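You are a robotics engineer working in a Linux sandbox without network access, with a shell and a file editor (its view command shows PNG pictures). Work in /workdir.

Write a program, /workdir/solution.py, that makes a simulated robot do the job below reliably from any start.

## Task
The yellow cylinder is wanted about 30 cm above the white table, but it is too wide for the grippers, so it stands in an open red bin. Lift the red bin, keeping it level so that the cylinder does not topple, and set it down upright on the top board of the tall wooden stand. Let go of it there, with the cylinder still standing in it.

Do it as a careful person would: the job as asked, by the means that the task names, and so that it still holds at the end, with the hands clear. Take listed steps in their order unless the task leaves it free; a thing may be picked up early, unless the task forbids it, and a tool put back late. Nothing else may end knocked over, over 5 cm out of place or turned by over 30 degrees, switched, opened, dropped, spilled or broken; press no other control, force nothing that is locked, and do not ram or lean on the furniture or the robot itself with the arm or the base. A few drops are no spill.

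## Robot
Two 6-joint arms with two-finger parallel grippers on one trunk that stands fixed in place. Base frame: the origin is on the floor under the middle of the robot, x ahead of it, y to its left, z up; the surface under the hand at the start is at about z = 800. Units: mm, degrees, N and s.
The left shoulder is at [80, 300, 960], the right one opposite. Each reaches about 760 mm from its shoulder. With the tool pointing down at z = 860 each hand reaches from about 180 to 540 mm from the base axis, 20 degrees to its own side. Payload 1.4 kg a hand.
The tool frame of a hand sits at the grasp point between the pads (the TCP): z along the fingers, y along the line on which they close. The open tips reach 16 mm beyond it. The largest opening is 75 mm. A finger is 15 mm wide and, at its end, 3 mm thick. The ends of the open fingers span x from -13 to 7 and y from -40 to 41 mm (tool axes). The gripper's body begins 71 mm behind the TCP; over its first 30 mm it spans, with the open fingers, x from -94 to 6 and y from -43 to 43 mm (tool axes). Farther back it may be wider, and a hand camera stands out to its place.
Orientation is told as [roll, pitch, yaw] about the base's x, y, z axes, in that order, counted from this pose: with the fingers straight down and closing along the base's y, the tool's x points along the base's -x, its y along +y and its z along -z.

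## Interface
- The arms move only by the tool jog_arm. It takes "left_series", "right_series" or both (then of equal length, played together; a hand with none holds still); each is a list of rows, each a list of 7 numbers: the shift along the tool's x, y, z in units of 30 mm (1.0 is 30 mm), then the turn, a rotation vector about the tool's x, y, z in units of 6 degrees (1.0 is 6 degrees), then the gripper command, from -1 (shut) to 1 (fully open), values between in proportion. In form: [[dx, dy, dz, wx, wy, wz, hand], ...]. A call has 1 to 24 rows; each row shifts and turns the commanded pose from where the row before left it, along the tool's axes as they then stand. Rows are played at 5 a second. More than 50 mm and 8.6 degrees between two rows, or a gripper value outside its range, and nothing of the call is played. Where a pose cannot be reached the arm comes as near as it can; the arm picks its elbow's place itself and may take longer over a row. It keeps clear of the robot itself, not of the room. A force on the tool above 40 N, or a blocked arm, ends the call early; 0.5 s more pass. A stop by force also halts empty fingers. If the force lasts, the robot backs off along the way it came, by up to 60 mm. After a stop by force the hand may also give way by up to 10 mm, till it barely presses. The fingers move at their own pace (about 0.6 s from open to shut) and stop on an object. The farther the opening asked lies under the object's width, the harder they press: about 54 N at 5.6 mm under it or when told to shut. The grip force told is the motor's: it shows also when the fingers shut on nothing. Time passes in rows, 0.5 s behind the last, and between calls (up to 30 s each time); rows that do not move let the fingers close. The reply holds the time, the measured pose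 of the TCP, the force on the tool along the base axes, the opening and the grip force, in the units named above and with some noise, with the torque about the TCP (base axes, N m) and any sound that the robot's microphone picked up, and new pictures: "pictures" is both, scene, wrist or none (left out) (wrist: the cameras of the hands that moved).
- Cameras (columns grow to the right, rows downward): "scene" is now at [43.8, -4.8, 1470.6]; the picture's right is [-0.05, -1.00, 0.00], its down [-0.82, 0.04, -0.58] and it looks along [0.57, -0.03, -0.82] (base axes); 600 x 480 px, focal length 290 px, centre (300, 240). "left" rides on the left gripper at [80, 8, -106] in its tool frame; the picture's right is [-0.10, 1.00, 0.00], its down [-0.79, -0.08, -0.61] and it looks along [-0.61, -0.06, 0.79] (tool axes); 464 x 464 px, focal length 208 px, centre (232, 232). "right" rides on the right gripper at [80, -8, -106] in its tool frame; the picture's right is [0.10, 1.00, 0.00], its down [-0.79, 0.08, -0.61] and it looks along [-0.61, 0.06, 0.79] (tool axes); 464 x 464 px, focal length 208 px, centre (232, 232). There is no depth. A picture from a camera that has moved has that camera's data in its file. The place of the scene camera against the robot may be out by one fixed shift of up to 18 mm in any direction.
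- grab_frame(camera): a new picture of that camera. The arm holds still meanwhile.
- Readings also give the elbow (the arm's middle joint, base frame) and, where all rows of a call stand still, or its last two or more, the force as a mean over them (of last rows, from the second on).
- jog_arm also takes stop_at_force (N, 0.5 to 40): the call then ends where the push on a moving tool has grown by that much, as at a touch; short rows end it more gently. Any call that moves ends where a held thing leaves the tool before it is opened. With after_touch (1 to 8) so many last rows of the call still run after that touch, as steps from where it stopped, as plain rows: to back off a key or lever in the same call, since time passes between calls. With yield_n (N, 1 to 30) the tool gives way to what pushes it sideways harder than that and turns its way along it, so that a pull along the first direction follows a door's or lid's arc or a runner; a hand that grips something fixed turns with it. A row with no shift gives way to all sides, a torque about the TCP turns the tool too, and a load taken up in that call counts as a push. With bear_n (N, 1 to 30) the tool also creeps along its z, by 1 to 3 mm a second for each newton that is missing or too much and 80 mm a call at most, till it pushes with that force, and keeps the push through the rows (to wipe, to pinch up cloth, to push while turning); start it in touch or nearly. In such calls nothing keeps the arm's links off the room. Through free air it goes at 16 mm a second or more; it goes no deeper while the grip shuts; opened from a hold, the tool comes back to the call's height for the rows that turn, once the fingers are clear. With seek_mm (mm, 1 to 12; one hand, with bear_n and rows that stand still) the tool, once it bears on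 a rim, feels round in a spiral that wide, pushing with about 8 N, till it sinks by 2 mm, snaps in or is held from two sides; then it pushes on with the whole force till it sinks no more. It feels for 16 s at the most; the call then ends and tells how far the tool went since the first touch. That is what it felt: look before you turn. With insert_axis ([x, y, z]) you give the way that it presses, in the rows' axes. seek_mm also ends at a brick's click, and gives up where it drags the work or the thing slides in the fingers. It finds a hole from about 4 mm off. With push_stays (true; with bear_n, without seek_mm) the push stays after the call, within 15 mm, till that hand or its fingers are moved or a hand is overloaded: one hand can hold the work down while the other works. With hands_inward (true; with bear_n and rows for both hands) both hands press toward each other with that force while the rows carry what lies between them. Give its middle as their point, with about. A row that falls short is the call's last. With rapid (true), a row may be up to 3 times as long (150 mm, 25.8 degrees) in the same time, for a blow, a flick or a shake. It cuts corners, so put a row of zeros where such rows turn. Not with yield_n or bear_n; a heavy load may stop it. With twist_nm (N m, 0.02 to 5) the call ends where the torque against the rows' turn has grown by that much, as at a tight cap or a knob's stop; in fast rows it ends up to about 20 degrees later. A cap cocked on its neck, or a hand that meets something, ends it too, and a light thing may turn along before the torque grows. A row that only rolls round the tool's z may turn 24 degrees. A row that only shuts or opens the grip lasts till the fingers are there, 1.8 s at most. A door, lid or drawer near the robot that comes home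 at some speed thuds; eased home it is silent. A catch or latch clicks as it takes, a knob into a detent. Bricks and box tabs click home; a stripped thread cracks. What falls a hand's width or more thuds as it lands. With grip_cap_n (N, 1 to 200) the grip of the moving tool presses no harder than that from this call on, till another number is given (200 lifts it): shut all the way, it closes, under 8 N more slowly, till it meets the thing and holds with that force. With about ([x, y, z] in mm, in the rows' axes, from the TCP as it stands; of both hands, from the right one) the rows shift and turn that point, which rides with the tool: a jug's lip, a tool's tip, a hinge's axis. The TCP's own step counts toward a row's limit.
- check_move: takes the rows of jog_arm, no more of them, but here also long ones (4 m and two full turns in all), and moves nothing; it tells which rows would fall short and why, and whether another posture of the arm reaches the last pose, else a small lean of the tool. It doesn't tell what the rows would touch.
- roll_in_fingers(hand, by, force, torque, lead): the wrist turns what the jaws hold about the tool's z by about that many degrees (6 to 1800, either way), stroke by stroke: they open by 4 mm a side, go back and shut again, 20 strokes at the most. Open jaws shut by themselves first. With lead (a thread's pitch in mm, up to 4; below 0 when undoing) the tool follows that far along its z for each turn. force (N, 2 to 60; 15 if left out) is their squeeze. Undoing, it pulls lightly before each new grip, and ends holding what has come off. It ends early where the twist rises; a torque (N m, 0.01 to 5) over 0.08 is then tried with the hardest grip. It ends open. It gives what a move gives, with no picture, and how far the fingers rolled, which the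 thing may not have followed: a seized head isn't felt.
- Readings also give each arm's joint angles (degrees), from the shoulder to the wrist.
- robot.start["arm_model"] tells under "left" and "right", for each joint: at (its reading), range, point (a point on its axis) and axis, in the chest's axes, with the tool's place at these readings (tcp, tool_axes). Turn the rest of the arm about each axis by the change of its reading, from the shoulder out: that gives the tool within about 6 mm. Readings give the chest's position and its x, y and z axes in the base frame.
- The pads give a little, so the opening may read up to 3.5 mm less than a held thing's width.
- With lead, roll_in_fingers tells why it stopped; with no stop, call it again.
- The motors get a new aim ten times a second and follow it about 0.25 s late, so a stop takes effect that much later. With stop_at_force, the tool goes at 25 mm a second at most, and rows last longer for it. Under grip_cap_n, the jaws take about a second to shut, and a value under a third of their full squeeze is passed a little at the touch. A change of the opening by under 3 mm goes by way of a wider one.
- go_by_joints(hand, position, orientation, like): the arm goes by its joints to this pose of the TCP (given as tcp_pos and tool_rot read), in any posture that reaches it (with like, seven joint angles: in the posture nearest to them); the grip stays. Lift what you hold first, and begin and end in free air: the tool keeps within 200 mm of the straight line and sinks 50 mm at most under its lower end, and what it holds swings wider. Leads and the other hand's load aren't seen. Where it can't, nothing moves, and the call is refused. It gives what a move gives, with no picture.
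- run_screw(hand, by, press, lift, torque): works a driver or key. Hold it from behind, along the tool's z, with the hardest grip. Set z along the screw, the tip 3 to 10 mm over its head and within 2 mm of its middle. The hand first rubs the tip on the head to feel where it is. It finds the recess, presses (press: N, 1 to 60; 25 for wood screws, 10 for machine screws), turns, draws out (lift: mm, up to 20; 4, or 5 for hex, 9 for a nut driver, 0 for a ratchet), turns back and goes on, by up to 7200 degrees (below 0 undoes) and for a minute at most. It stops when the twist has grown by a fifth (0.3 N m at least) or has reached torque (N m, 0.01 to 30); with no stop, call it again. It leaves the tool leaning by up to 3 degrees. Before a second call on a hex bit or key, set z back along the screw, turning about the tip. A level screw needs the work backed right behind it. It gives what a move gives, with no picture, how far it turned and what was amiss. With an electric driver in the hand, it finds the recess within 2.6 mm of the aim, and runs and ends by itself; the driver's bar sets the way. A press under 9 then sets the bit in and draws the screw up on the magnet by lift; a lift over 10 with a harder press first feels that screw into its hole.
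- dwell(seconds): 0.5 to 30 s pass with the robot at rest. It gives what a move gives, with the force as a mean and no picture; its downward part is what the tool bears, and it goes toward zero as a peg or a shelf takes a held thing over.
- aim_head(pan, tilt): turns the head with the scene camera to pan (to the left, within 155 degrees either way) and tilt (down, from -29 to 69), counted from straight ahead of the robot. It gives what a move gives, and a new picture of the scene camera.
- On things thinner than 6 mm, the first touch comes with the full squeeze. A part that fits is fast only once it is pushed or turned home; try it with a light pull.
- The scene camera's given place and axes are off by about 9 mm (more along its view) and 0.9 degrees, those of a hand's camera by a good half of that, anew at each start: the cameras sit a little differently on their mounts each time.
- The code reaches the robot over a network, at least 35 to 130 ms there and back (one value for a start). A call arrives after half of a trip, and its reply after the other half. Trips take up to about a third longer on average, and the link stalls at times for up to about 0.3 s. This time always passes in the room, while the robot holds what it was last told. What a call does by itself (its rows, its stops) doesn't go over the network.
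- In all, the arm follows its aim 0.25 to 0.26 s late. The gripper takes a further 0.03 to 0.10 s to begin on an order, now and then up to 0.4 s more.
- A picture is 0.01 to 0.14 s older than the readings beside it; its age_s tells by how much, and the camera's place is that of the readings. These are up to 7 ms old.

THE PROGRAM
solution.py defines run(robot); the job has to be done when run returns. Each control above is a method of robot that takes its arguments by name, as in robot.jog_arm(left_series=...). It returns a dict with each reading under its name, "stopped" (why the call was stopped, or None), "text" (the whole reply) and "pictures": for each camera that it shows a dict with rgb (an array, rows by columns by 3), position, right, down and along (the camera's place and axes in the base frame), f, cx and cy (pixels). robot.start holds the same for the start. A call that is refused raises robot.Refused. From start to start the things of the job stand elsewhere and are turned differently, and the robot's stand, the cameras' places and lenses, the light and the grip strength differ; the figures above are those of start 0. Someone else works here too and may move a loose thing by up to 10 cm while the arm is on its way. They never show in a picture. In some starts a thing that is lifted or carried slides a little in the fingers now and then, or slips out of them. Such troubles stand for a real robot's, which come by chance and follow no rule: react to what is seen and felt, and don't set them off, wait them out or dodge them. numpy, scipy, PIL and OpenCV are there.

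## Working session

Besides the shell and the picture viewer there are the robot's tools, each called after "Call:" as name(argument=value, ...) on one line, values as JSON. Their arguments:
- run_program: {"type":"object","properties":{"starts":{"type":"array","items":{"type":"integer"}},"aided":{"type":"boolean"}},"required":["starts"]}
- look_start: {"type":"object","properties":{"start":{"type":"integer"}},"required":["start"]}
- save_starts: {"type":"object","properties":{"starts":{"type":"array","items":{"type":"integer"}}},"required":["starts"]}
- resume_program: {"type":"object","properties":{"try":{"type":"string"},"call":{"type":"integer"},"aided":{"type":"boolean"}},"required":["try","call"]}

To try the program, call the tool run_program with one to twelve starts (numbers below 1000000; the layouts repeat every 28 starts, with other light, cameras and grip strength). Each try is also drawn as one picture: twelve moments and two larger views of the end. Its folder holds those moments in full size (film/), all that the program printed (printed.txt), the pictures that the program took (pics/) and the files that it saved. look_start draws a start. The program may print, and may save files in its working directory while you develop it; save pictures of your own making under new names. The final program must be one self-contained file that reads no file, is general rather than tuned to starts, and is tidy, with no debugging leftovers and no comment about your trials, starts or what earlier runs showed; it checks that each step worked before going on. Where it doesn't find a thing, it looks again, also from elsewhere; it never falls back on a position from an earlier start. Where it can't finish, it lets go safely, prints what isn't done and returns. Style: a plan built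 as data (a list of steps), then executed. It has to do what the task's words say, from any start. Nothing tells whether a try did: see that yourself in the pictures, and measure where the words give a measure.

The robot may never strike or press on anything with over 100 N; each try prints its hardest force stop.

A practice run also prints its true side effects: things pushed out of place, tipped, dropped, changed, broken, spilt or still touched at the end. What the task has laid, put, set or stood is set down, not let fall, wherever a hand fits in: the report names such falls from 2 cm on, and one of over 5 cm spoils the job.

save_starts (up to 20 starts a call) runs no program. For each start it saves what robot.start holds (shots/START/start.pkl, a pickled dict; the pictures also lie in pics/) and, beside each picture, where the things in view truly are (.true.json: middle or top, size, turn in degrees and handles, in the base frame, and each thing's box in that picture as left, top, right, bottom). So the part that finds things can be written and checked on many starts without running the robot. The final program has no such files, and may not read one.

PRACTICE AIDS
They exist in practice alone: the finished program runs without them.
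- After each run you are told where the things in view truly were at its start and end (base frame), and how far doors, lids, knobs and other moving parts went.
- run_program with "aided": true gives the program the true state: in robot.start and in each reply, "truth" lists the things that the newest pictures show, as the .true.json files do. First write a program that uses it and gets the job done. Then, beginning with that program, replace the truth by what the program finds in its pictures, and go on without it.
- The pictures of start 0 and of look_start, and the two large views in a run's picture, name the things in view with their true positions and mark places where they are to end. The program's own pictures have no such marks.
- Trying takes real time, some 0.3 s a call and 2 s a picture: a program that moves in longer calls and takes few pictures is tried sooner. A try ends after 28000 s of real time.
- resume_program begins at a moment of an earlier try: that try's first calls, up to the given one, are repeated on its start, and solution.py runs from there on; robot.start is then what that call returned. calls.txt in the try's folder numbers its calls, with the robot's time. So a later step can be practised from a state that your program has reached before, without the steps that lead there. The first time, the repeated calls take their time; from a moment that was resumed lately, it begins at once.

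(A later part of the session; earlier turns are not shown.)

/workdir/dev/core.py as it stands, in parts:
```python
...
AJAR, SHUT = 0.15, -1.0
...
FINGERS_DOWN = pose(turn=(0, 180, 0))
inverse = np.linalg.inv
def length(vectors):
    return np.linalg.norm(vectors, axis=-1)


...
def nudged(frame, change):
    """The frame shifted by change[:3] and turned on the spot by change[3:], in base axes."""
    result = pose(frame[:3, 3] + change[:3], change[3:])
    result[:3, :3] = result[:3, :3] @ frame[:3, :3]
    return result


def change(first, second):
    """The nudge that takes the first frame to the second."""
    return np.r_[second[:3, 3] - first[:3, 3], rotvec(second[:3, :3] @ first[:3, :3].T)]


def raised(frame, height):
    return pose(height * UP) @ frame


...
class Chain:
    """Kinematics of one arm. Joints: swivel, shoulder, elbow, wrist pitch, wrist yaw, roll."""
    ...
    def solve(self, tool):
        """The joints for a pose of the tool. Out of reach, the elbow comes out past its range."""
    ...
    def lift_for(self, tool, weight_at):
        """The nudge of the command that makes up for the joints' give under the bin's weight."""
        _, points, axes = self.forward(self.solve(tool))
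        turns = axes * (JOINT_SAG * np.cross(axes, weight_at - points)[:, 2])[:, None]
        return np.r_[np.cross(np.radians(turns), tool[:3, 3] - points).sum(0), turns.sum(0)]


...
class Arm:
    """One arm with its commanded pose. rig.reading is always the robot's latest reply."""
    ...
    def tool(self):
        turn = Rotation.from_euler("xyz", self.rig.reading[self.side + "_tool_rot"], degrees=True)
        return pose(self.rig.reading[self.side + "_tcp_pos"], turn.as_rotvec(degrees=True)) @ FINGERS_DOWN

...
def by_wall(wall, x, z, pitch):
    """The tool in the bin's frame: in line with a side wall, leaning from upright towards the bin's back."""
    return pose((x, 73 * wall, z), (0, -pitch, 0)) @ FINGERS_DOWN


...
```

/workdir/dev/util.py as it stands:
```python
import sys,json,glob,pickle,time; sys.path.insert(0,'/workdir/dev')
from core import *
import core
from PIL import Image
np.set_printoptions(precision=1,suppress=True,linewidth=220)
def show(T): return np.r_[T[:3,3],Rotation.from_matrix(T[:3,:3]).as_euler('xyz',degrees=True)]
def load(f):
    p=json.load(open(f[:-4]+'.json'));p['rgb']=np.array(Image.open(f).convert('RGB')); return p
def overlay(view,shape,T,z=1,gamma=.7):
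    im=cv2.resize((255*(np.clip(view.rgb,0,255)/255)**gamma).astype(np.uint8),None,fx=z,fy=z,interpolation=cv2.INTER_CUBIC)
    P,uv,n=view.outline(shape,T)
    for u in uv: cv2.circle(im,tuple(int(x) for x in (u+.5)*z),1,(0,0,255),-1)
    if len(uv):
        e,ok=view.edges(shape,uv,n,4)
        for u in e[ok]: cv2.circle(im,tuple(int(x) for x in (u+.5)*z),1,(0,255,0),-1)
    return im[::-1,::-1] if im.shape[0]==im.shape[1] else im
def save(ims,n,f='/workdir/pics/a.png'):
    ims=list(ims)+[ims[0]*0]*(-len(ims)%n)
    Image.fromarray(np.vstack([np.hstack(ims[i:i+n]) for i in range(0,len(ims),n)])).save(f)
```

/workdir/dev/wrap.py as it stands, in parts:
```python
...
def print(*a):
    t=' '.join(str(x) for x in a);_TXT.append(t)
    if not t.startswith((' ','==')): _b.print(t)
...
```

```bash
cd /workdir; grep -v "fit scene wood" runs/008_start11/log.txt | cut -c1-620 | sed -n 8,95p
```

```text
== bring the hand before the bin t 8.8 cpu 3.7
   mv #4 t 16.5 right aim [407.8 157.3 965.    0.  -77.    0.2] err [ 0.9 -0.5  5.5  0.8 -0.   0.1] F [1.0, 1.8, 2.1] gap 43.1 0.1 q [ 67.  41.  81.  -1. -63.  27.]
     fit scene red [567.8 227.2 797.    0.1  -0.    1.9] 0.45
== put the fingers astride the wall t 16.5 cpu 6.5
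     fit wrist red [545.6 246.1 835.8   7.3  -1.   -0.8] 0.92
   hold True [-133.   -73.3  147.7   -6.5  -75.8    1.2]
   mv #7 t 20.2 right aim [380.4 156.1 981.8   6.5 -78.   -0.9] err [ 1.4 -0.4 -7.6 -1.2  0.5  0.3] F [2.0, 4.9, -0.3] gap 43.1 0.0 q [ 70.  36.  85.  -1. -66.  35.]
     fit wrist red [545.9 246.  837.3   7.5  -0.9  -0.9] 0.94
   hold True [-160.3  -74.2  150.5   -2.2  -76.6    0.3]
   mv #9 t 21.7 right aim [380.3 155.1 996.3   8.7 -78.4  -1.1] err [ 0.7 -0.7 -8.7 -1.   0.3  0.3] F [2.1, 3.5, -2.7] gap 43.1 0.2 q [ 70.  35.  85.  -0. -66.  36.]
     fit wrist red [546.3 246.8 838.4   7.5  -1.   -0.9] 0.95
   hold True [-160.9  -74.8  163.2    0.2  -77.     0. ]
   mv #11 t 23.7 right aim [415.4 159.1 976.7   8.5 -78.3  -1.2] err [-3.8 -1.1  1.7  0.2 -0.1  0.2] F [-3.4, -4.7, -0.5] gap 43.1 0.2 q [ 66.  39.  82.  -6. -63.  32.]
     fit wrist red [546.4 240.6 836.    7.2  -0.7  -1.7] 0.97
   hold True [-130.5  -68.   153.7    1.5  -77.7    0.7]
   mv #13 t 25.2 right aim [419.5 155.4 964.8   7.  -77.5  -1.9] err [-2.1  0.9  5.4  0.8 -0.4  0.2] F [-1.8, -1.9, 1.9] gap 43.1 0.0 q [ 65.  41.  82.  -5. -63.  33.]
     fit wrist red [549.5 241.6 835.9   7.3  -1.1  -1.4] 0.90
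   hold True [-127.2  -70.6  147.     0.4  -76.9   -0.3]
   mv #15 t 27.7 right aim [483.3 156.5 918.6   6.6 -77.7  -1.6] err [-2.7  0.   3.2  0.3  0.1 -0.2] F [-3.2, -4.9, 1.1] gap 43.1 0.1 q [ 59.  51.  75. -14. -57.  26.]
     fit wrist red [549.1 236.4 835.2   7.2  -1.5  -1.3] 0.76
   hold True [-64.1 -70.   97.8  -0.4 -76.2  -0.5]
   mv #17 t 29.0 right aim [483.3 153.2 920.4   6.9 -78.6  -1.1] err [-2.8  2.9 -1.2 -0.2  0.1  0.2] F [1.5, 3.1, 1.2] gap 43.1 0.2 q [ 59.  50.  78. -17. -57.  25.]
     fit wrist red [549.6 236.2 835.9   7.1  -1.5  -1.1] 0.73
   hold True [-65.1 -70.4  94.5  -0.4 -77.    0.2]
   mv #19 t 30.4 right aim [484.2 149.9 925.6   7.3 -78.5  -1.3] err [-3.1  3.4 -8.2 -0.8  0.3  0.3] F [1.5, 4.3, -1.3] gap 43.1 0.1 q [ 59.  49.  79. -17. -57.  25.]
     fit wrist red [550.3 236.  837.5   7.2  -1.7  -0.9] 0.70
   hold True [-65.3 -73.1  91.8  -0.7 -76.6  -0.1]
   mv #21 t 31.8 right aim [485.2 148.8 933.7   8.  -79.   -1.2] err [ -2.4   2.9 -10.8  -0.9   0.4   0.2] F [2.0, 5.7, -1.4] gap 43.1 0.2 q [ 59.  48.  79. -17. -57.  25.]
     fit wrist red [551.1 236.  837.7   7.1  -1.8  -0.8] 0.71
   hold True [-64.1 -74.1  97.1  -0.1 -76.8  -0.2]
== grip the wall t 31.8 cpu 7.4
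   mv #23 t 34.4 right aim [485.2 148.8 933.7   8.  -79.   -1.2] err [-1.   2.4 -7.5 -0.1  0.3  0. ] F [2.6, 4.6, -1.0] gap 2.9 53.0 q [ 59.  48.  79. -17. -57.  25.]
     fit wrist red [550.1 236.8 837.2   7.   -1.6   0.4] 0.78
   hold True [-63.8 -73.6 100.5   0.8 -77.3  -1.6]
     fit scene red [572.7 225.7 794.3  -1.3   0.8   3. ] 0.52
   LOAD bin [572.7 225.7 794.3  -1.3   0.8   3. ] misread [ 22.5 -11.2 -43.   -8.4   2.1   2.7] TRUE [('parts', [552.0, 216.0, 863.0], 2.0, 0, [800.0, 925.0]), ('yello', [551.0, 216.0, 900.0], 2.0, 0, [804.0, 996.0])]
== lift the bin and level it t 34.4 cpu 8.0
   EXTRA call 26 39.4 {'stopped': 'stopped in row 16 (right hand): the arm was blocked; the commanded pose is now the measured one', 'stops so far': 1, 'stopped in row 16 (right hand)': 'the arm was blocked; the commanded pose is now the measured one'}
   TEXT time_s: 39.4 | left_tcp_pos: [147.3, 448.4, 1017.0] | left_tool_rot: [-0.5, -14.8, 60.2] | left_contact_force: [0.4, -0.9, -0.6] | left_torque: [0.03, 0.03, -0.02] | left_finger_gap: 75.3 | left_grip_force: 0.0 | left_joint angles: [-59.9, -25.0, 0.0, 114.7, 75.4, 89.6, 0.3] | left_elbow: [15.8, 221.2, 1199.3] | right_tcp_pos: [484.3, 149.4, 937.5] | right_tool_rot: [18.4, -77.3, -18.4] | right_contact_force: [0.3, -0.5, -0.8] | right_torque: [-0.16, 0.04, 0.04] | right_finger_gap: 2.9 | right_grip_force: 53.3 | right_joint angles: [58.7, 48.5, 0.0, 76.6, -13.0, 146.3, 22.7] | right_elbow: [172.3, -111.0,
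Could not lift the bin and level it: the right arm stopped: stopped in row 16 (right hand): the arm was blocked; the commanded pose is now the measured one.
== see how the bin hangs t 39.4 cpu 8.0
     fit wrist red [549.5 229.2 842.4   2.7  -1.4   1.1] 0.78
   hold True [-64.3 -74.  100.3   1.3 -76.6  -1.5]
     fit scene red [574.1 217.6 798.1  -5.8   1.1   3.7] 0.47
== carry the bin back t 39.4 cpu 8.6
   EXTRA call 29 45.6 {'stops so far': 1}
   mv #29 t 45.6 right aim [470.7 154.7 961.8  10.5 -78.3  -3.9] err [ -4.   -7.  -21.5  -4.7   2.6   1.2] F [-5.1, -9.4, -1.9] gap 2.9 53.1 q [ 60.  46.  75.  -8. -60.  31.]
     fit wrist red [531.2 226.8 844.2   4.3   0.9  -1.6] 0.76
   hold True [-63.8 -73.5 100.9   1.4 -77.   -1.4]
     fit scene red [557.3 215.8 797.5  -4.2   2.5   1.3] 0.48
   LOAD bin [557.3 215.8 797.5  -4.2   2.5   1.3] misread [ 26.1 -11.  -46.7  -8.5   1.6   2.9] TRUE [('parts', [535.0, 207.0, 871.0], 0.0, 4, [800.0, 942.0]), ('yello', [536.0, 209.0, 908.0], 0.0, 4, [808.0, 1008.0])]
   EXTRA call 32 48.2 {'stops so far': 1}
   mv #32 t 48.2 right aim [474.  161.8 990.2  15.7 -80.6  -4.5] err [ -3.8  -9.5 -34.6  -6.3   3.    1. ] F [-1.5, -2.4, -4.5] gap 2.9 53.0 q [ 61.  45.  73.  -9. -61.  33.]
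     fit wrist red [540.7 234.7 867.7   7.7  -1.6  -2.7] 0.70
   hold True [-63.8 -73.  100.3   1.4 -76.7  -1.4]
     fit scene red [568.1 226.8 817.8  -0.5   0.1   0. ] 0.49
   LOAD bin [568.1 226.8 817.8  -0.5   0.1   0. ] misread [ 27.4  -7.9 -49.9  -8.2   1.9   2.8] TRUE [('parts', [542.0, 214.0, 890.0], -1.0, 0, [828.0, 953.0]), ('yello', [541.0, 214.0, 928.0], -1.0, 0, [832.0, 1024.0])]
   EXTRA call 35 50.3 {'stops so far': 1}
   mv #35 t 50.3 right aim [ 473.   164.1 1002.5   16.3  -80.7   -4.3] err [ -3.6  -9.2 -40.3  -6.6   3.1   0.8] F [4.2, 7.1, -6.1] gap 2.9 52.7 q [ 61.  45.  71.  -7. -61.  33.]
     fit wrist red [540.2 238.2 875.    8.   -1.8  -2.7] 0.77
   hold True [-63.8 -73.6 100.3   1.5 -76.5  -1.5]
     fit scene red [568.4 231.4 822.9   0.1  -0.3  -0.2] 0.44
   LOAD bin [568.4 231.4 822.9   0.1  -0.3  -0.2] misread [ 28.2  -6.8 -52.1  -7.9   1.6   2.6] TRUE [('parts', [541.0, 217.0, 896.0], -1.0, 0, [834.0, 959.0]), ('yello', [541.0, 217.0, 934.0], -1.0, 0, [838.0, 1030.0])]
== set the bin where it stood t 50.3 cpu 13.5
   EXTRA call 38 55.6 {'stops so far': 1}
   mv #38 t 55.6 right aim [461.8 149.3 916.5   5.4 -74.4  -2.4] err [ 3.6  3.7 14.1  2.7 -1.8 -0.9] F [-0.7, -0.1, -0.7] gap 2.9 53.2 q [ 60.  48.  78.  -6. -58.  32.]
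     fit wrist red [531.  236.  840.1   6.8   0.   -1.6] 0.77
   hold True [-63.4 -73.5  99.8   1.4 -76.3  -1.5]
     fit scene red [561.  228.6 789.7  -1.    1.2   0.3] 0.51
   LOAD bin [561.  228.6 789.7  -1.    1.2   0.3] misread [ 30.   -7.4 -50.4  -7.8   1.2   1.9] TRUE [('parts', [534.0, 215.0, 866.0], 0.0, 2, [800.0, 933.0]), ('yello', [534.0, 216.0, 904.0], 0.0, 2, [806.0, 1001.0])]
   EXTRA call 41 58.1 {'stops so far': 1}
   mv #41 t 58.1 right aim [465.4 153.  927.6   8.2 -76.1  -3.1] err [ 0.7  0.1  1.9  0.4 -0.4 -0.3] F [-2.4, -4.0, -2.7] gap 2.9 52.9 q [ 60.  48.  77.  -8. -59.  32.]
== let go and draw back t 58.1 cpu 14.1
   EXTRA call 42 60.9 {'stops so far': 1}
   mv #42 t 60.9 right aim [465.4 153.  927.6   8.2 -76.1  -3.1] err [ 4.6  5.8 13.5  3.9 -2.4 -0.9] F [-0.6, -1.0, -1.5] gap 42.9 0.0 q [ 60.  48.  77.  -8. -59.  32.]
   EXTRA call 43 64.3 {'stops so far': 1}
   mv #43 t 64.3 right aim [368.7 148.4 992.4   6.8 -77.   -1.6] err [ 4.4  4.9  9.9  4.6 -2.6 -1. ] F [2.9, 5.4, -0.7] gap 42.9 0.1 q [ 71.  33.  85.   6. -67.  39.]
== take the hand away t 64.3 cpu 14.1
     fit scene red [553.5 228.  796.8   0.1   0.    1.5] 0.39
   EXTRA call 45 72.7 {'stops so far': 1}
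   EXTRA call 46 74.7 {'stops so far': 1}
   mv #46 t 74.7 right aim [ 216.6 -373.2 1016.1    0.   -15.   -25. ] err [ -5.1   5.1 -33.4   4.1  -2.9  -1. ] F [4.1, 0.5, 2.5] gap 42.9 0.0 q [-25. -25. 115.  75.  -0.   0.]
== find the bin and the stand t 74.7 cpu 17.1
     fit scene red [554.4 227.9 796.2   0.2   0.    0.8] 0.72
     fit scene red [553.9 227.2 796.8   0.1   0.1   0.7] 0.71
== choose a hand and a grip t 77.1 cpu 19.7
GRIP right [-73. -77.] 0.0 2.6
== park the free hand t 77.1 cpu 19.8
```

View /workdir/runs/008_start11/film.png

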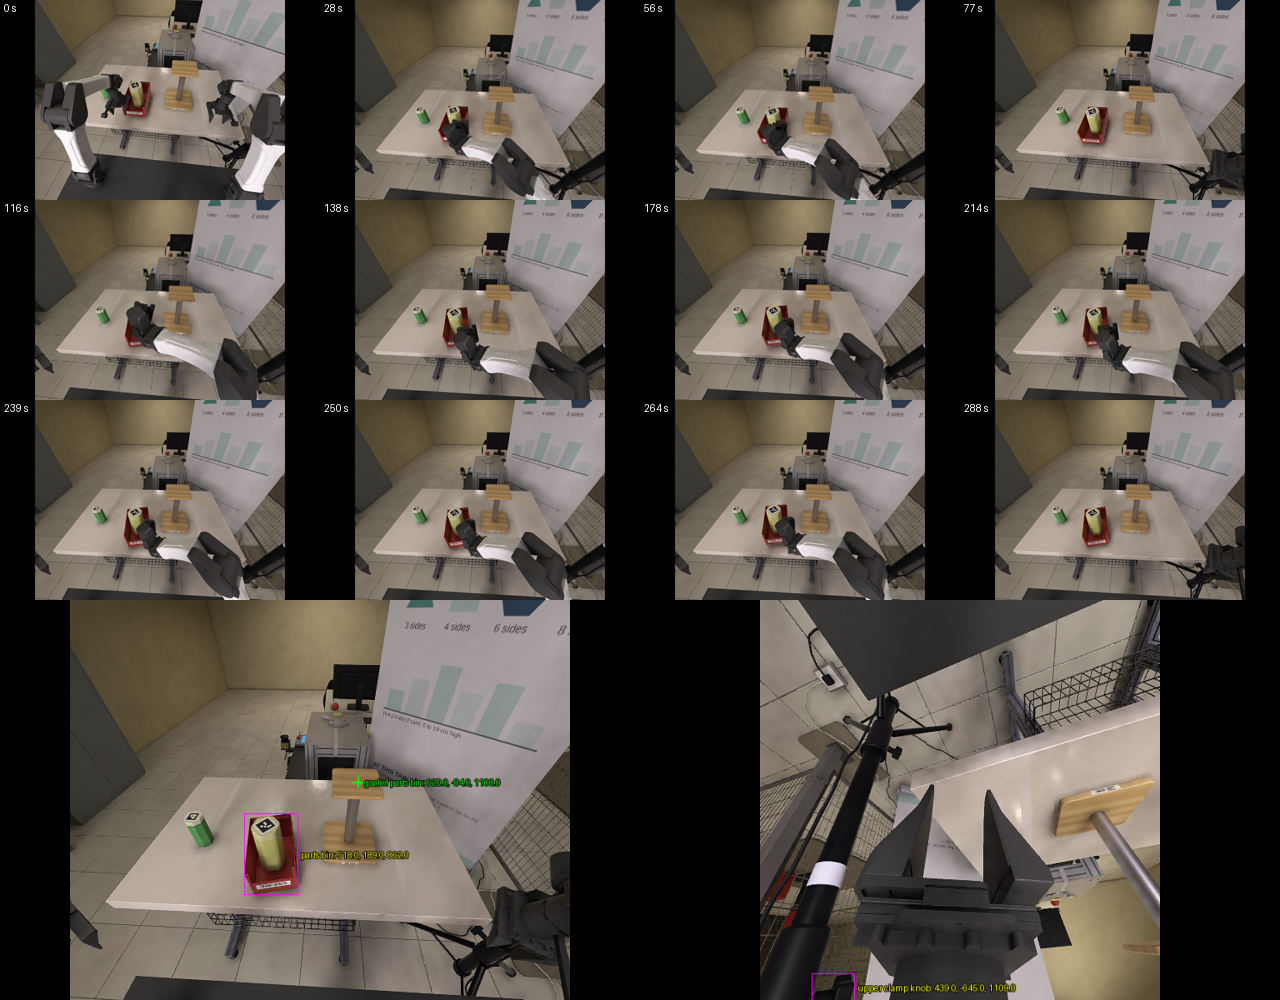

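```bash
cd /workdir; grep -v "fit scene wood\|stops so far': [0-9]}\|fit wrist\|fit scene" runs/008_start11/log.txt | sed 's/TEXT.*right_tcp_pos/TEXT right_tcp_pos/' | cut -c1-330 | sed -n 55,170p
```

```text
   mv #46 t 74.7 right aim [ 216.6 -373.2 1016.1    0.   -15.   -25. ] err [ -5.1   5.1 -33.4   4.1  -2.9  -1. ] F [4.1, 0.5, 2.5] gap 42.9 0.0 q [-25. -25. 115.  75.  -0.   0.]
== find the bin and the stand t 74.7 cpu 17.1
== choose a hand and a grip t 77.1 cpu 19.7
GRIP right [-73. -77.] 0.0 2.6
== park the free hand t 77.1 cpu 19.8
== bring the hand before the bin t 77.1 cpu 19.8
   mv #50 t 86.6 right aim [394.8 152.3 965.    0.  -77.    0.7] err [ 4.7  1.  18.7  5.  -2.6 -1.1] F [-2.5, -8.5, -0.1] gap 42.9 0.1 q [ 68.  39.  84.  -2. -64.  28.]
== put the fingers astride the wall t 86.6 cpu 22.7
   hold True [-127.2  -77.3  160.4   -2.4  -78.7    0.9]
   mv #53 t 90.3 right aim [362.2 156.5 970.7   2.4 -75.2  -0.2] err [ 5.9  3.5  3.3  3.1 -2.2 -0.9] F [1.2, 0.0, -4.4] gap 42.9 0.1 q [ 71.  37.  83.   9. -66.  39.]
   hold True [-159.4  -71.8  150.    -2.2  -76.7    0.3]
   mv #55 t 91.8 right aim [361.9 154.1 985.6   4.5 -75.5  -0.6] err [ 5.3  4.3  9.2  4.  -2.7 -1.2] F [2.8, 9.5, 0.5] gap 42.9 0.1 q [ 71.  35.  83.  10. -66.  40.]
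   hold True [-159.9  -72.6  170.8    1.   -77.4   -0.2]
   mv #57 t 93.8 right aim [394.5 155.3 956.1   3.6 -75.2  -0.4] err [ 1.6  3.  19.8  5.  -3.1 -1.3] F [-1.4, -4.6, 0.0] gap 42.9 0.0 q [ 68.  39.  83.   2. -63.  35.]
   hold True [-133.4  -70.5  152.3    1.2  -77.3    0.3]
   mv #59 t 95.3 right aim [401.1 153.2 945.7   2.4 -74.9  -0.6] err [ 2.8  5.7 21.   5.1 -3.2 -1.2] F [-4.0, -7.7, 0.3] gap 42.9 0.1 q [ 67.  41.  83.   1. -63.  34.]
   hold True [-126.3  -70.1  143.7    0.2  -77.1    0. ]
   mv #61 t 97.8 right aim [461.7 151.4 899.5   2.2 -74.8  -0.6] err [ 4.1  6.9 24.   4.8 -3.  -1.4] F [-4.8, -8.9, 0.7] gap 42.9 0.1 q [ 61.  50.  79. -10. -57.  27.]
   hold True [-63.9 -69.6  99.5  -0.1 -76.4  -0.1]
== grip the wall t 97.8 cpu 23.3
   mv #63 t 100.9 right aim [461.7 151.4 899.5   2.2 -74.8  -0.6] err [ 6.   8.1 26.4  5.6 -3.1 -1.4] F [-4.0, -5.8, 0.0] gap 2.9 53.3 q [ 61.  50.  79. -10. -57.  27.]
   hold True [-63.2 -74.1 101.4   0.9 -76.3  -1.5]
   LOAD bin [557.6 234.  792.8  -1.3   0.6   2.5] misread [ 23.3 -10.9 -43.4  -8.3   2.2   2.8] TRUE [('parts', [536.0, 224.0, 863.0], 1.0, 0, [800.0, 925.0]), ('yello', [535.0, 223.0, 900.0], 1.0, 0, [804.0, 996.0])]
== lift the bin and level it t 100.9 cpu 23.9
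   mv #66 t 105.3 right aim [472.3 163.6 991.3  14.3 -81.8  -1.9] err [ -4.5  -7.  -42.1  -5.9   2.8   0.9] F [1.5, 1.6, -8.3] gap 2.9 52.9 q [ 61.  45.  76. -14. -60.  28.]
   hold True [-63.3 -73.5 101.5   1.5 -76.5  -1.5]
   LOAD bin [560.4 231.4 811.4  -1.8  -0.4   2.5] misread [ 24.1  -9.7 -49.   -8.6   2.3   2.7] TRUE [('parts', [536.0, 221.0, 881.0], 1.0, 1, [816.0, 947.0]), ('yello', [535.0, 221.0, 919.0], 2.0, 1, [822.0, 1016.0])]
   mv #69 t 107.6 right aim [ 463.9  157.4 1005.5   16.3  -80.9   -3.7] err [ -2.8  -7.2 -38.7  -5.9   2.8   1. ] F [0.8, 0.0, -6.8] gap 2.9 52.7 q [ 61.  42.  76.  -9. -61.  33.]
   hold True [-63.2 -73.5 101.4   1.6 -76.5  -1.4]
   LOAD bin [557.9 226.6 829.   -0.    0.1   0.5] misread [ 26.9  -8.5 -50.7  -8.5   2.2   2.7] TRUE [('parts', [532.0, 214.0, 901.0], 0.0, 1, [837.0, 966.0]), ('yello', [531.0, 212.0, 939.0], 0.0, 1, [842.0, 1036.0])]
== carry the bin over the board t 107.6 cpu 24.9
   EXTRA call 72 112.8 {'stopped': 'stopped in row 8 (right hand): the held thing left the tool; the commanded pose is now the measured one', 'stops so far': 1, 'stopped in row 8 (right hand)': 'the held thing left the tool; the commanded pose is now the measured one'}
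   TEXT right_tcp_pos: [459.9, 130.8, 1089.3] | right_tool_rot: [79.0, -69.3, -75.8] | right_contact_force: [-2.1, -3.0, -0.1] | right_torque: [-0.02, -0.01, 0.02] | right_finger_gap: 0.0 | right_grip_force: 40.4 | right_joint angles: [59.5, 28.7, 0.0, 84.4, -16.3, 145.4, 26.0] | right_elbow: [135.1, -173.0, 1192.4] | right join
Could not carry the bin over the board: the right arm stopped: stopped in row 8 (right hand): the held thing left the tool; the commanded pose is now the measured one.
== let go and draw back t 112.8 cpu 27.3
   mv #73 t 115.6 right aim [ 459.9  130.8 1089.3   20.3  -85.9    2.5] err [ 0.3  0.   0.2  0.1 -0.   0.1] F [-0.6, -2.0, 0.5] gap 43.0 0.1 q [ 59.  29.  84. -16. -55.  26.]
   mv #74 t 119.0 right aim [ 354.9  109.9 1133.4   18.5  -86.7    3.6] err [ 3.1  4.9 -5.   0.1  0.1  0.1] F [1.8, 3.3, 0.2] gap 43.0 0.1 q [ 71.  13.  96. -11. -66.  26.]
== take the hand away t 119.0 cpu 27.3
   mv #76 t 126.3 right aim [ 216.6 -373.2 1016.1    0.   -15.   -25. ] err [ 0.2  1.9 -0.3 -0.2  0.4 -0.1] F [2.8, 1.0, 3.0] gap 43.0 0.1 q [-25. -25. 115.  75.  -0.   0.]
== find the bin and the stand t 126.3 cpu 29.2
== choose a hand and a grip t 128.6 cpu 31.5
GRIP right [-73. -77.] -5.0 2.6
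== park the free hand t 128.6 cpu 31.6
== bring the hand before the bin t 128.6 cpu 31.6
   mv #80 t 137.8 right aim [394.4  90.4 965.    0.  -77.   10.2] err [ 3.3  0.9  2.4  0.4  0.2 -0.2] F [-0.9, -2.6, 2.1] gap 43.0 0.1 q [ 63.  23. 112. -24. -51.  17.]
== put the fingers astride the wall t 137.8 cpu 34.2
   hold True [-133.   -85.   143.5   -6.3  -74.5    0.9]
   mv #83 t 141.5 right aim [365.3  95.4 986.6   6.3 -79.4   9.5] err [ 2.   1.9 -7.8 -1.   0.4 -0.1] F [1.0, 1.5, -0.1] gap 43.0 0.1 q [ 67.  19. 115. -25. -55.  22.]
   hold True [-161.4  -72.6  154.    -1.7  -77.1    0.6]
   mv #85 t 143.4 right aim [400.1 101.9 976.3   8.1 -79.2   9. ] err [-0.9 -1.4 -2.8 -0.5  0.1 -0.2] F [-1.3, -3.1, 0.9] gap 43.0 0.0 q [ 63.  24. 111. -28. -51.  22.]
   hold True [-131.6  -71.7  148.7    0.6  -77.     0.1]
   mv #87 t 144.7 right aim [405.5 102.3 969.9   7.5 -79.2   8.8] err [-1.  -1.8 -2.9 -0.2  0.4 -0.1] F [-2.3, -2.9, 0.6] gap 43.0 0.0 q [ 62.  25. 111. -29. -51.  21.]
   hold True [-126.6  -72.6  142.     0.4  -76.7    0. ]
   mv #89 t 147.3 right aim [468.4 116.6 930.9   7.1 -79.5   8.8] err [-1.   0.2  0.8  0.1  0.1 -0.2] F [-3.0, -4.1, 1.9] gap 43.0 0.0 q [ 56.  38. 100. -34. -45.  18.]
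   hold True [-61.3 -66.4 106.    0.8 -77.3  -0. ]
   mv #91 t 148.6 right aim [466.8 110.4 924.1   6.3 -79.2   8.8] err [ 0.9  4.6  5.6  0.8 -0.2 -0.1] F [-1.2, 1.6, 2.3] gap 43.0 0.1 q [ 56.  38. 102. -35. -45.  17.]
   hold True [-61.4 -67.7 104.    0.7 -77.1   0.5]
   mv #93 t 149.9 right aim [465.1 105.2 919.5   5.6 -79.    8.3] err [0.2 3.8 1.2 0.4 0.2 0.1] F [-0.1, 0.5, 2.3] gap 43.0 0.0 q [ 56.  38. 103. -36. -46.  17.]
   hold True [-65.6 -74.7  94.9  -0.4 -76.1  -0.4]
   mv #95 t 151.3 right aim [466.2 106.6 924.9   6.  -80.    8.7] err [ 0.9  3.4  1.3  0.4 -0.3 -0.1] F [-0.4, 0.4, 1.0] gap 43.0 0.2 q [ 56.  38. 104. -37. -45.  16.]
   hold True [-63.9 -73.3 101.3  -0.5 -78.3  -0.2]
== grip the wall t 151.3 cpu 35.0
   mv #97 t 154.0 right aim [466.2 106.6 924.9   6.  -80.    8.7] err [ 1.2  3.8  1.5  1.4 -0.  -0.3] F [0.6, 0.3, 0.9] gap 2.9 53.1 q [ 56.  38. 104. -37. -45.  16.]
   hold True [-62.7 -73.8  99.8   1.1 -77.4  -1.8]
   LOAD bin [540.3 190.1 796.9  -1.4   0.   11.8] misread [ 20.9 -14.6 -41.5  -8.    1.6   1.7] TRUE [('parts', [522.0, 184.0, 863.0], 11.0, 0, [800.0, 925.0]), ('yello', [523.0, 187.0, 900.0], 15.0, 0, [804.0, 996.0])]
== lift the bin and level it t 154.0 cpu 35.5
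   EXTRA call 100 158.8 {'stopped': 'stopped in row 15 (right hand): the arm was blocked; the commanded pose is now the measured one', 'stops so far': 2, 'stopped in row 15 (right hand)': 'the arm was blocked; the commanded pose is now the measured one'}
   TEXT right_tcp_pos: [469.3, 110.3, 936.4] | right_tool_rot: [23.5, -77.9, -14.3] | right_contact_force: [-0.8, -0.4, -1.2] | right_torque: [-0.01, -0.09, -0.02] | right_finger_gap: 2.9 | right_grip_force: 52.3 | right_joint angles: [55.9, 36.9, 0.0, 100.6, -31.6, 135.1, 16.3] | right_elbow: [160.0, -152.4, 1172.8] | right joi
Could not lift the bin and level it: the right arm stopped: stopped in row 15 (right hand): the arm was blocked; the commanded pose is now the measured one.
== see how the bin hangs t 158.8 cpu 35.6
   hold True [-63.4 -74.1 100.6   1.3 -77.1  -1.6]
== carry the bin back t 158.8 cpu 36.1
   mv #103 t 164.0 right aim [461.7 107.4 960.3   9.8 -80.1   6.7] err [ -2.   -5.7 -25.7  -2.8   1.6   0.3] F [0.6, -1.3, -5.3] gap 2.9 52.7 q [ 57.  33. 102. -31. -47.  21.]
   hold True [-63.7 -73.6 101.1   1.2 -77.5  -1.6]
   LOAD bin [532.3 177.5 799.8  -1.7   2.2  10.2] misread [ 20.3 -16.4 -42.8  -8.1   1.6   2.1] TRUE [('parts', [516.0, 171.0, 866.0], 9.0, 2, [800.0, 933.0]), ('yello', [518.0, 176.0, 904.0], 13.0, 2, [806.0, 1001.0])]
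   mv #106 t 166.4 right aim [463.6 115.2 988.9  12.1 -82.4   7. ] err [ -4.4 -11.5 -45.4  -7.4   3.8   0.6] F [4.3, 5.0, -8.7] gap 2.9 53.0 q [ 57.  32.  99. -30. -48.  21.]
   hold True [-63.6 -73.5 100.9   1.4 -77.4  -1.4]
   LOAD bin [531.2 176.4 802.9  -3.7   2.9  10.8] misread [ 20.1 -15.7 -45.2  -7.9   1.9   2.5] TRUE [('parts', [514.0, 172.0, 870.0], 10.0, 4, [799.0, 941.0]), ('yello', [516.0, 178.0, 908.0], 14.0, 4, [808.0, 1007.0])]
   EXTRA call 109 169.4 {'stopped': 'stopped in row 6 (right hand): the arm was blocked; the commanded pose is now the measured one', 'stops so far': 3, 'stopped in row 6 (right hand)': 'the arm was blocked; the commanded pose is now the measured one'}
   TEXT right_tcp_pos: [456.0, 103.6, 939.9] | right_tool_rot: [18.0, -76.1, -10.5] | right_contact_force: [-0.7, -1.4, -0.7] | right_torque: [-0.08, -0.03, -0.01] | right_finger_gap: 2.9 | right_grip_force: 53.0 | right_joint angles: [57.0, 34.0, 0.0, 101.6, -25.9, 137.3, 19.1] | right_elbow: [149.2, -156.8, 1178.3] | right joi
Could not carry the bin back: the right arm stopped: stopped in row 6 (right hand): the arm was blocked; the commanded pose is now the measured one.
== see how the bin hangs t 169.4 cpu 39.8
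   hold True [-63.1 -73.9 100.7   1.2 -75.9  -1.7]
== carry the bin back t 169.4 cpu 40.4
   mv #112 t 175.1 right aim [460.7 108.8 965.3  10.  -79.3   6.6] err [ -6.5 -10.8 -23.6  -5.    2.6   0.2] F [-2.9, -4.5, -2.5] gap 2.9 52.8 q [ 57.  32. 101. -28. -47.  22.]
   hold True [-63.5 -73.9 100.8   1.5 -76.1  -1.6]
   LOAD bin [524.8 171.  802.3  -4.1   3.   10.5] misread [ 18.9 -15.7 -43.9  -8.4   1.8   2.4] TRUE [('parts', [507.0, 167.0, 871.0], 10.0, 4, [799.0, 942.0]), ('yello', [510.0, 173.0, 908.0], 14.0, 4, [808.0, 1007.0])]
   mv #115 t 177.5 right aim [469.5 119.3 989.8  15.  -82.6   7.1] err [ -8.5 -12.5 -34.3  -7.7   3.4   0.6] F [-3.0, -3.3, -2.8] gap 2.9 53.1 q [ 56.  33.  98. -31. -47.  23.]
   hold True [-63.5 -73.5 100.6   1.5 -75.9  -1.5]
   LOAD bin [534.6 185.5 819.9  -2.3   0.6  10.5] misread [ 18.6 -13.8 -46.3  -8.9   1.7   2.3] TRUE [('parts', [515.0, 179.0, 888.0], 10.0, 1, [823.0, 952.0]), ('yello', [516.0, 184.0, 925.0], 14.0, 1, [828.0, 1022.0])]
   mv #118 t 179.6 right aim [472.9 120.2 998.   17.6 -83.4   7.2] err [ -9.1 -11.8 -39.5  -8.3   3.7   0.5] F [-5.3, -7.1, -3.4] gap 2.9 52.6 q [ 56.  32.  98. -31. -47.  24.]
   hold True [-63.4 -73.7 100.6   1.5 -75.8  -1.5]
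   LOAD bin [537.8 191.6 825.8  -0.1   0.    9.9] misread [ 18.  -12.3 -47.1  -8.7   1.7   2.2] TRUE [('parts', [518.0, 183.0, 893.0], 9.0, 2, [829.0, 958.0]), ('yello', [519.0, 186.0, 931.0], 14.0, 2, [834.0, 1028.0])]
== set the bin where it stood t 179.6 cpu 44.7
   mv #121 t 185.3 right aim [460.8 101.8 907.3   7.9 -75.1   7.8] err [ 4.3  6.3 19.1  2.2 -2.8 -0.7] F [-0.5, 0.6, 1.9] gap 2.9 53.1 q [ 55.  37. 104. -30. -44.  23.]
   hold True [-63.4 -73.8 100.9   1.5 -75.9  -1.5]
   LOAD bin [537.1 190.1 798.2   0.2   0.8  11. ] misread [ 18.8 -14.5 -41.5  -8.4   1.8   2.2] TRUE [('parts', [519.0, 182.0, 864.0], 10.0, 2, [800.0, 929.0]), ('yello', [521.0, 185.0, 902.0], 14.0, 2, [805.0, 999.0])]
   mv #124 t 187.8 right aim [465.1 108.1 923.4   9.7 -78.2   7.6] err [ 0.   0.1  4.  -0.4 -0.3  0.1] F [-2.3, -3.4, 0.4] gap 2.9 53.1 q [ 56.  37. 103. -34. -45.  22.]
== let go and draw back t 187.8 cpu 45.2
   mv #125 t 190.2 right aim [465.1 108.1 923.4   9.7 -78.2   7.6] err [ 2.4  3.8 13.3  2.5 -1.9 -0.3] F [-2.3, -3.0, -0.4] gap 43.2 0.0 q [ 56.  37. 103. -34. -45.  22.]
   mv #126 t 193.6 right aim [368.3  84.9 982.7   8.1 -79.5   9.1] err [ 4.3  4.4  7.5  3.  -2.1 -0.6] F [2.6, 3.8, -2.8] gap 43.1 0.0 q [ 66.  17. 118. -28. -54.  23.]
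== take the hand away t 193.6 cpu 45.2
   mv #129 t 202.8 right aim [ 216.6 -373.2 1016.1    0.   -15.   -25. ] err [ -2.3   2.3 -19.6   2.9  -2.5  -0.5] F [2.6, 0.4, 2.1] gap 43.1 0.0 q [-25. -25. 115.  75.  -0.   0.]
== find the bin and the stand t 202.8 cpu 48.0
== choose a hand and a grip t 205.2 cpu 50.6
GRIP right [-73. -77.] -5.0 2.6
== park the free hand t 205.2 cpu 50.6
== bring the hand before the bin t 205.2 cpu 50.6
   mv #133 t 214.0 right aim [394.5  88.6 965.   -0.  -77.   11.2] err [ 4.7  2.1 18.1  3.8 -2.2 -0.6] F [1.0, -0.1, 2.3] gap 43.1 0.1 q [ 63.  22. 113. -25. -50.  16.]
== put the fingers astride the wall t 214.0 cpu 53.5
   hold True [-131.   -83.3  158.6   -3.4  -77.5    0.4]
   mv #136 t 217.8 right aim [364.2  93.  972.2   3.4 -76.5  10.7] err [ 5.6  4.2  8.   2.8 -1.9 -0.7] F [1.7, 3.8, -1.3] gap 43.1 0.1 q [ 67.  19. 115. -21. -53.  22.]
   hold True [-159.   -71.   154.8   -1.4  -77.2    0.3]
   mv #138 t 219.5 right aim [396.3  98.  959.2   4.8 -76.3  10.4] err [ 1.8  1.2 14.1  2.8 -2.2 -0.6] F [-2.9, -3.4, 1.9] gap 43.1 0.1 q [ 63.  24. 112. -25. -49.  21.]
   hold True [-132.3  -71.9  148.2    0.2  -76.7    0.4]
   mv #140 t 220.8 right aim [402.1  98.4 953.2   4.6 -76.5  10.1] err [ 0.4  1.5 13.7  2.8 -1.8 -0.5] F [-2.0, -3.0, 0.8] gap 43.1 0.1 q [ 62.  26. 111. -26. -49.  21.]
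```

```bash
cd /workdir; head -c 2500 runs/004_start0/printed.txt; echo; python - <<'E'
import glob,pickle,sys
sys.path.insert(0,'dev')
from util import *
for f in sorted(glob.glob('runs/00[78]*/log.pkl')):
    L=pickle.load(open(f,'rb'))
    e=[change(l['aim'],l['tool']) for l in L if l['load']]
    print(f[5:17],[int(length(x[:3])) for x in e],[int(length(x[3:])) for x in e])
E
```

```text
0 200 0 None 
0 230 0 1020 : row 3 (row 3: joint 4 at its end (1 is at the shoulder); short by 5.0 mm and 0.0 degrees; another posture of the arm reaches the last pose)
0 260 0 1020 : row 3 (row 3: joint 4 at its end (1 is at the shoulder); short by 12.0 mm and 0.0 degrees; another posture of the arm reaches the last pose)
0 280 0 1020 : row 3, 4 (row 3: joint 4 at its end (1 is at the shoulder); short by 19.0 mm and 0.0 degrees; another posture of the arm reaches the last pos
0 300 0 1030 : row 2, 3, 4, 5 (row 2: joint 4 at its end (1 is at the shoulder); short by 22.0 mm and 0.0 degrees; another posture of the arm reaches the la
0 320 0 1030 : row 2, 3, 4, 5, 6 (row 2: joint 4 at its end (1 is at the shoulder); short by 64.0 mm and 0.0 degrees; another posture of the arm reaches the
0 340 0 1030 : row 2, 3, 4, 5, 6, 7 (row 2: joint 4 at its end (1 is at the shoulder); short by 104.0 mm and 0.0 degrees; another posture of the arm reaches
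0 360 0 1030 : row 2, 3, 4, 5, 6, 7, 8, 9 (row 2: joint 4 at its end (1 is at the shoulder); short by 143.0 mm and 0.0 degrees; another posture of the arm r
30 200 0 810 : row 24 (row 24: the arm would meet the robot's body; short by 4.0 mm and 0.0 degrees; no clear posture reaches the last pose from here; it do
30 230 0 810 : row 24 (row 24: the arm would meet the robot's body; short by 4.0 mm and 0.0 degrees; no clear posture reaches the last pose from here; it do
30 260 0 810 : row 24 (row 24: the arm would meet the robot's body; short by 4.0 mm and 0.0 degrees; no clear posture reaches the last pose from here; it do
30 280 0 810 : row 24 (row 24: the arm would meet the robot's body; short by 4.0 mm and 0.0 degrees; no clear posture reaches the last pose from here; it do
30 300 0 None 
30 320 0 None 
30 340 0 None 
30 360 0 None 
45 200 0 840 : row 21, 22, 23, 24 (row 21: the arm would meet the robot's body; short by 9.0 mm and 0.0 degrees; no clear posture reaches the last pose from
45 230 0 840 : row 21, 22, 23, 24 (row 21: the arm would meet the robot's body; short by 9.0 mm and 0.0 degrees; no clear posture reaches the last pose from
45 260 0 840 : row 21, 22, 23, 24 (row 21: the arm would meet the robot's body; short by 9.0 mm and 0.0 degrees; no clear posture reaches the last pose from
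45 280 0 840 : row 21, 22, 23, 24 (row 21: the arm would meet the robot's body; short by 8.0 mm and 0.0 degrees; no clear posture reaches the last pose from
45 300 0 840 : row 21, 22, 23, 24 (row 21: the arm would meet the robot's 
007_start1/l [57, 57, 57, 53, 53, 55] [11, 11, 12, 11, 11, 11]
007_start2/l [42, 39, 40, 38, 34, 33] [9, 9, 10, 8, 8, 8]
007_start3/l [44, 51, 53, 48, 51, 52, 48] [8, 8, 9, 9, 10, 11, 10]
007_start4/l [61, 63, 66, 65, 65, 54, 67, 65] [12, 12, 12, 12, 12, 11, 12, 12]
007_start5/l [35, 36, 38, 32, 37, 45] [5, 5, 6, 6, 8, 10]
007_start8/l [58, 51, 45, 55, 57, 52, 52] [11, 11, 10, 11, 11, 11, 11]
008_start10/ [64, 64, 66, 68, 61, 56, 60] [12, 13, 12, 12, 12, 11, 11]
008_start11/ [22, 36, 41, 42, 39, 26, 47, 26, 37, 42, 25, 46, 25, 38, 27, 36] [5, 7, 7, 6, 6, 3, 8, 5, 8, 9, 3, 8, 5, 8, 5, 7]
008_start12/ [57, 58, 55, 47, 48, 47] [11, 11, 10, 10, 10, 10]
008_start13/ [42, 47, 46, 45, 46, 48, 48] [7, 8, 8, 9, 10, 10, 11]
008_start14/ [49, 47, 48, 46, 41, 41, 36, 41] [10, 10, 10, 10, 10, 10, 9, 10]
008_start15/ [63, 65, 64, 53, 50, 52] [11, 12, 12, 11, 10, 10]
008_start16/ [49, 54, 52, 51, 56, 52, 48, 46] [9, 11, 11, 10, 11, 10, 11, 11]
008_start17/ [65, 64, 63, 63, 59, 60, 60] [12, 12, 12, 12, 12, 12, 11]
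008_start18/ [61, 55, 58, 58, 56, 47, 51] [11, 11, 11, 11, 11, 10, 10]
008_start6/l [57, 49, 56, 52, 51, 49] [11, 11, 11, 11, 11, 10]
008_start7/l [61, 57, 55, 55, 58, 50, 57] [11, 12, 11, 11, 12, 11, 11]
008_start9/l [64, 62, 56, 64, 58, 53, 51, 64] [12, 12, 11, 12, 11, 11, 11, 13]
```

```bash
cd /workdir; cat dev/core.py > solution.py; cat >> solution.py <<'E'

np.set_printoptions(precision=1,suppress=True,linewidth=220)
def run(robot):
    class R: pass
    rig=R();rig.robot=robot;rig.reading=robot.start
    arm=Arm.__new__(Arm);arm.rig=rig;arm.side='right';arm.chain=Chain(np.array([60.,-300,960]));arm.fingers=SHUT
    T=np.eye(4);T[:3,3]=[485.2,148.8,933.7];T[:3,:3]=Rotation.from_euler('yxz',[-79,8,-1.2],degrees=True).as_matrix();arm.aim=T@FINGERS_DOWN
    A=arm.aim
    hold=by_wall(-1,-64,100,77);b=A@inverse(hold)
    L=arm.chain.lift_for(A,b[:3,3]);print(L)
    def go(P):
        rows=arm.rows([P],8);r=rig.reading=robot.jog_arm(right_series=rows);arm.aim=P
        e=change(P,arm.tool)
        print(len(rows),'z',arm.tool[2,3],'err',e,'%.1f %.1f'%(length(e[:3]),length(e[3:])),'dq',arm.chain.solve(arm.tool)-arm.chain.solve(P),r['right_contact_force'],r['stopped'])
        return r['stopped']
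    for s in (.5,.8,1): 
        if go(nudged(A,s*L)): return
    for h in range(4,70,4):
        if go(raised(nudged(A,L),h)): break
    print(robot.check_move(right_series=[[0,0,0,0,0,0,-1]]))
    if h==68:
        for s in np.arange(0,-2,-.1):
            if go(nudged(A,s*L)): return
E
python - <<'E'
import pickle
s=pickle.load(open('/workdir/shots/11/start.pkl','rb'));print(s['arm_model']['right']['point'][:2],s['chest position'])
E
```

```text
[[60.0, -300.0, -40.9], [80.0, -300.1, 0.0]] [0.1, -0.2, 960.1]
```

Call:
resume_program(try="008_start11", call=23, aided=true)

```text
start 11: the program ran to its end; ended at 40 s after 3 calls; force stops 0; side effects: parts bin red is still touched; picture: runs/009_start11/film.png
truly, at the start (base frame, mm): parts bin middle [550.0, 216.0, 862.0], turned -90.0 degrees; top of the tall wooden stand top [620.0, -84.0, 1100.0], turned -90.0 degrees; yellow cylinder middle [550.0, 216.0, 900.0], turned -90.0 degrees; green octagonal prism middle [600.0, 486.0, 870.0], turned -90.0 degrees; tall wooden stand middle [620.0, -84.0, 950.0], turned -90.0 degrees
truly, at the end (base frame, mm): parts bin middle [551.0, 218.0, 864.0], turned -88.0 degrees; top of the tall wooden stand top [620.0, -84.0, 1100.0], turned -90.0 degrees; yellow cylinder middle [551.0, 218.0, 902.0], turned -88.0 degrees; tall wooden stand middle [620.0, -84.0, 950.0], turned -90.0 degrees; green octagonal prism middle [600.0, 486.0, 870.0], turned -90.0 degrees
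[10.8 14.6 62.8 11.7 -6.5 -1.6]
7 z 927.8 err [ -5.1  -5.6 -37.3  -5.4   3.3   0.7] 38.1 6.3 dq [ 0.   2.1  1.1  2.8  0.6 -0.4] [-0.5, -0.1, -5.1] None
5 z 930.5 err [ -8.   -9.  -53.5  -9.3   5.4   1.3] 54.8 10.8 dq [ 0.   2.4  1.6  5.8  1.2 -1.1] [-4.6, -7.9, -4.7] None
4 z 928.1 err [-11.2 -10.7 -68.4 -12.4   7.    2.2] 70.2 14.4 dq [ 0.1  2.7  2.4  7.5  1.9 -1.8] [0.1, 0.5, -1.4] stopped in row 4 (right hand): the arm was blocked; the commanded pose is now the measured one
```

```bash
cd /workdir; python - <<'E'
import glob,pickle,sys
sys.path.insert(0,'dev')
from util import *
for f in sorted(glob.glob('runs/00[78]*/log.pkl')):
    L=pickle.load(open(f,'rb'))
    c=Chain(L[0]['base'])
    e=np.array([c.solve(l['tool'])-c.solve(l['aim']) for l in L if l['load']])
    print(f[5:17],np.abs(e).max(0))
E
cat dev/core.py > solution.py; cat > dev/exp_head.py <<'E'

np.set_printoptions(precision=1,suppress=True,linewidth=220)
def setup(robot,p,e):
    class R: pass
    rig=R();rig.robot=robot;rig.reading=robot.start
    arm=Arm.__new__(Arm);arm.rig=rig;arm.side='right';arm.chain=Chain(np.array([60.,-300,960]));arm.fingers=SHUT
    T=np.eye(4);T[:3,3]=p;T[:3,:3]=Rotation.from_euler('yxz',[e[1],e[0],e[2]],degrees=True).as_matrix();arm.aim=T@FINGERS_DOWN
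    def go(P,extra=0,pace=8):
        b=arm.tool
        rows=arm.rows([P],pace)+[[0,0,0,0,0,0,arm.fingers]]*extra;r=rig.reading=robot.jog_arm(right_series=rows);arm.aim=P
        e=change(P,arm.tool)
        print(len(rows),'moved %.1f'%length(change(b,arm.tool)[:3]),'err',e,'%.1f %.1f'%(length(e[:3]),length(e[3:])),'dq',arm.chain.solve(arm.tool)-arm.chain.solve(P),r['right_contact_force'],(r['stopped'] or '')[:52])
        if r['stopped']: arm.aim=arm.tool
        return r['stopped']
    return arm,go
E
cat dev/exp_head.py >> solution.py; cat >> solution.py <<'E'
def run(robot):
    arm,go=setup(robot,[485.2,148.8,933.7],[8,-79,-1.2])
    A=arm.aim
    print({k:v for k,v in robot.check_move(right_series=[[0,0,0.1,0,0,0,-1]]).items() if k!='truth'})
    for h in range(20,90,5):
        if go(raised(A,-h)): break
E
grep -n "== lift" -A3 runs/008_start10/log.txt | cut -c1-200;
```

```text
007_start1/l [0.5 3.  2.6 8.1 2.  2.1]
007_start2/l [0.3 2.4 2.9 5.8 3.1 1.7]
007_start3/l [0.6 2.1 2.9 7.4 1.2 2.3]
007_start4/l [0.4 3.  2.5 8.3 1.3 2.1]
007_start5/l [0.3 2.2 2.4 6.9 3.5 2.2]
007_start8/l [0.3 3.4 2.3 7.7 4.3 2.4]
008_start10/ [0.2 2.9 2.4 8.1 1.4 2.3]
008_start11/ [0.5 2.3 2.8 4.  1.2 2.2]
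008_start12/ [0.1 2.4 2.9 7.7 1.  1.8]
008_start13/ [0.3 1.8 2.5 8.2 2.3 2.1]
008_start14/ [0.5 2.8 2.  7.7 2.4 1.8]
008_start15/ [0.2 2.7 2.9 7.7 1.3 1.7]
008_start16/ [0.4 3.  2.5 7.1 3.6 2.3]
008_start17/ [0.7 3.1 2.2 8.  1.3 1.8]
008_start18/ [0.3 2.9 2.6 7.8 2.2 2.2]
008_start6/l [0.3 2.9 2.3 7.4 2.  1.8]
008_start7/l [0.3 3.2 2.2 7.4 2.7 2.1]
008_start9/l [0.3 3.6 2.2 9.1 3.2 2.3]
36:== lift the bin and level it t 30.2 cpu 7.6
37-   mv #18 t 34.7 right aim [522.5  23.6 990.2  15.7 -85.9  -1.5] err [-12.8 -10.3 -62.6  -9.9   8.    1.4] F [2.5, 2.0, -9.3] gap 3.0 60.4 q [ 46.  29. 108. -41. -46.  20.]
38-     fit wrist red [573.3  87.9 830.6   3.8  -0.3  -1.3] 0.80
39-   hold True [-61.4 -69.4 102.2   1.8 -77.7  -0.2]
```

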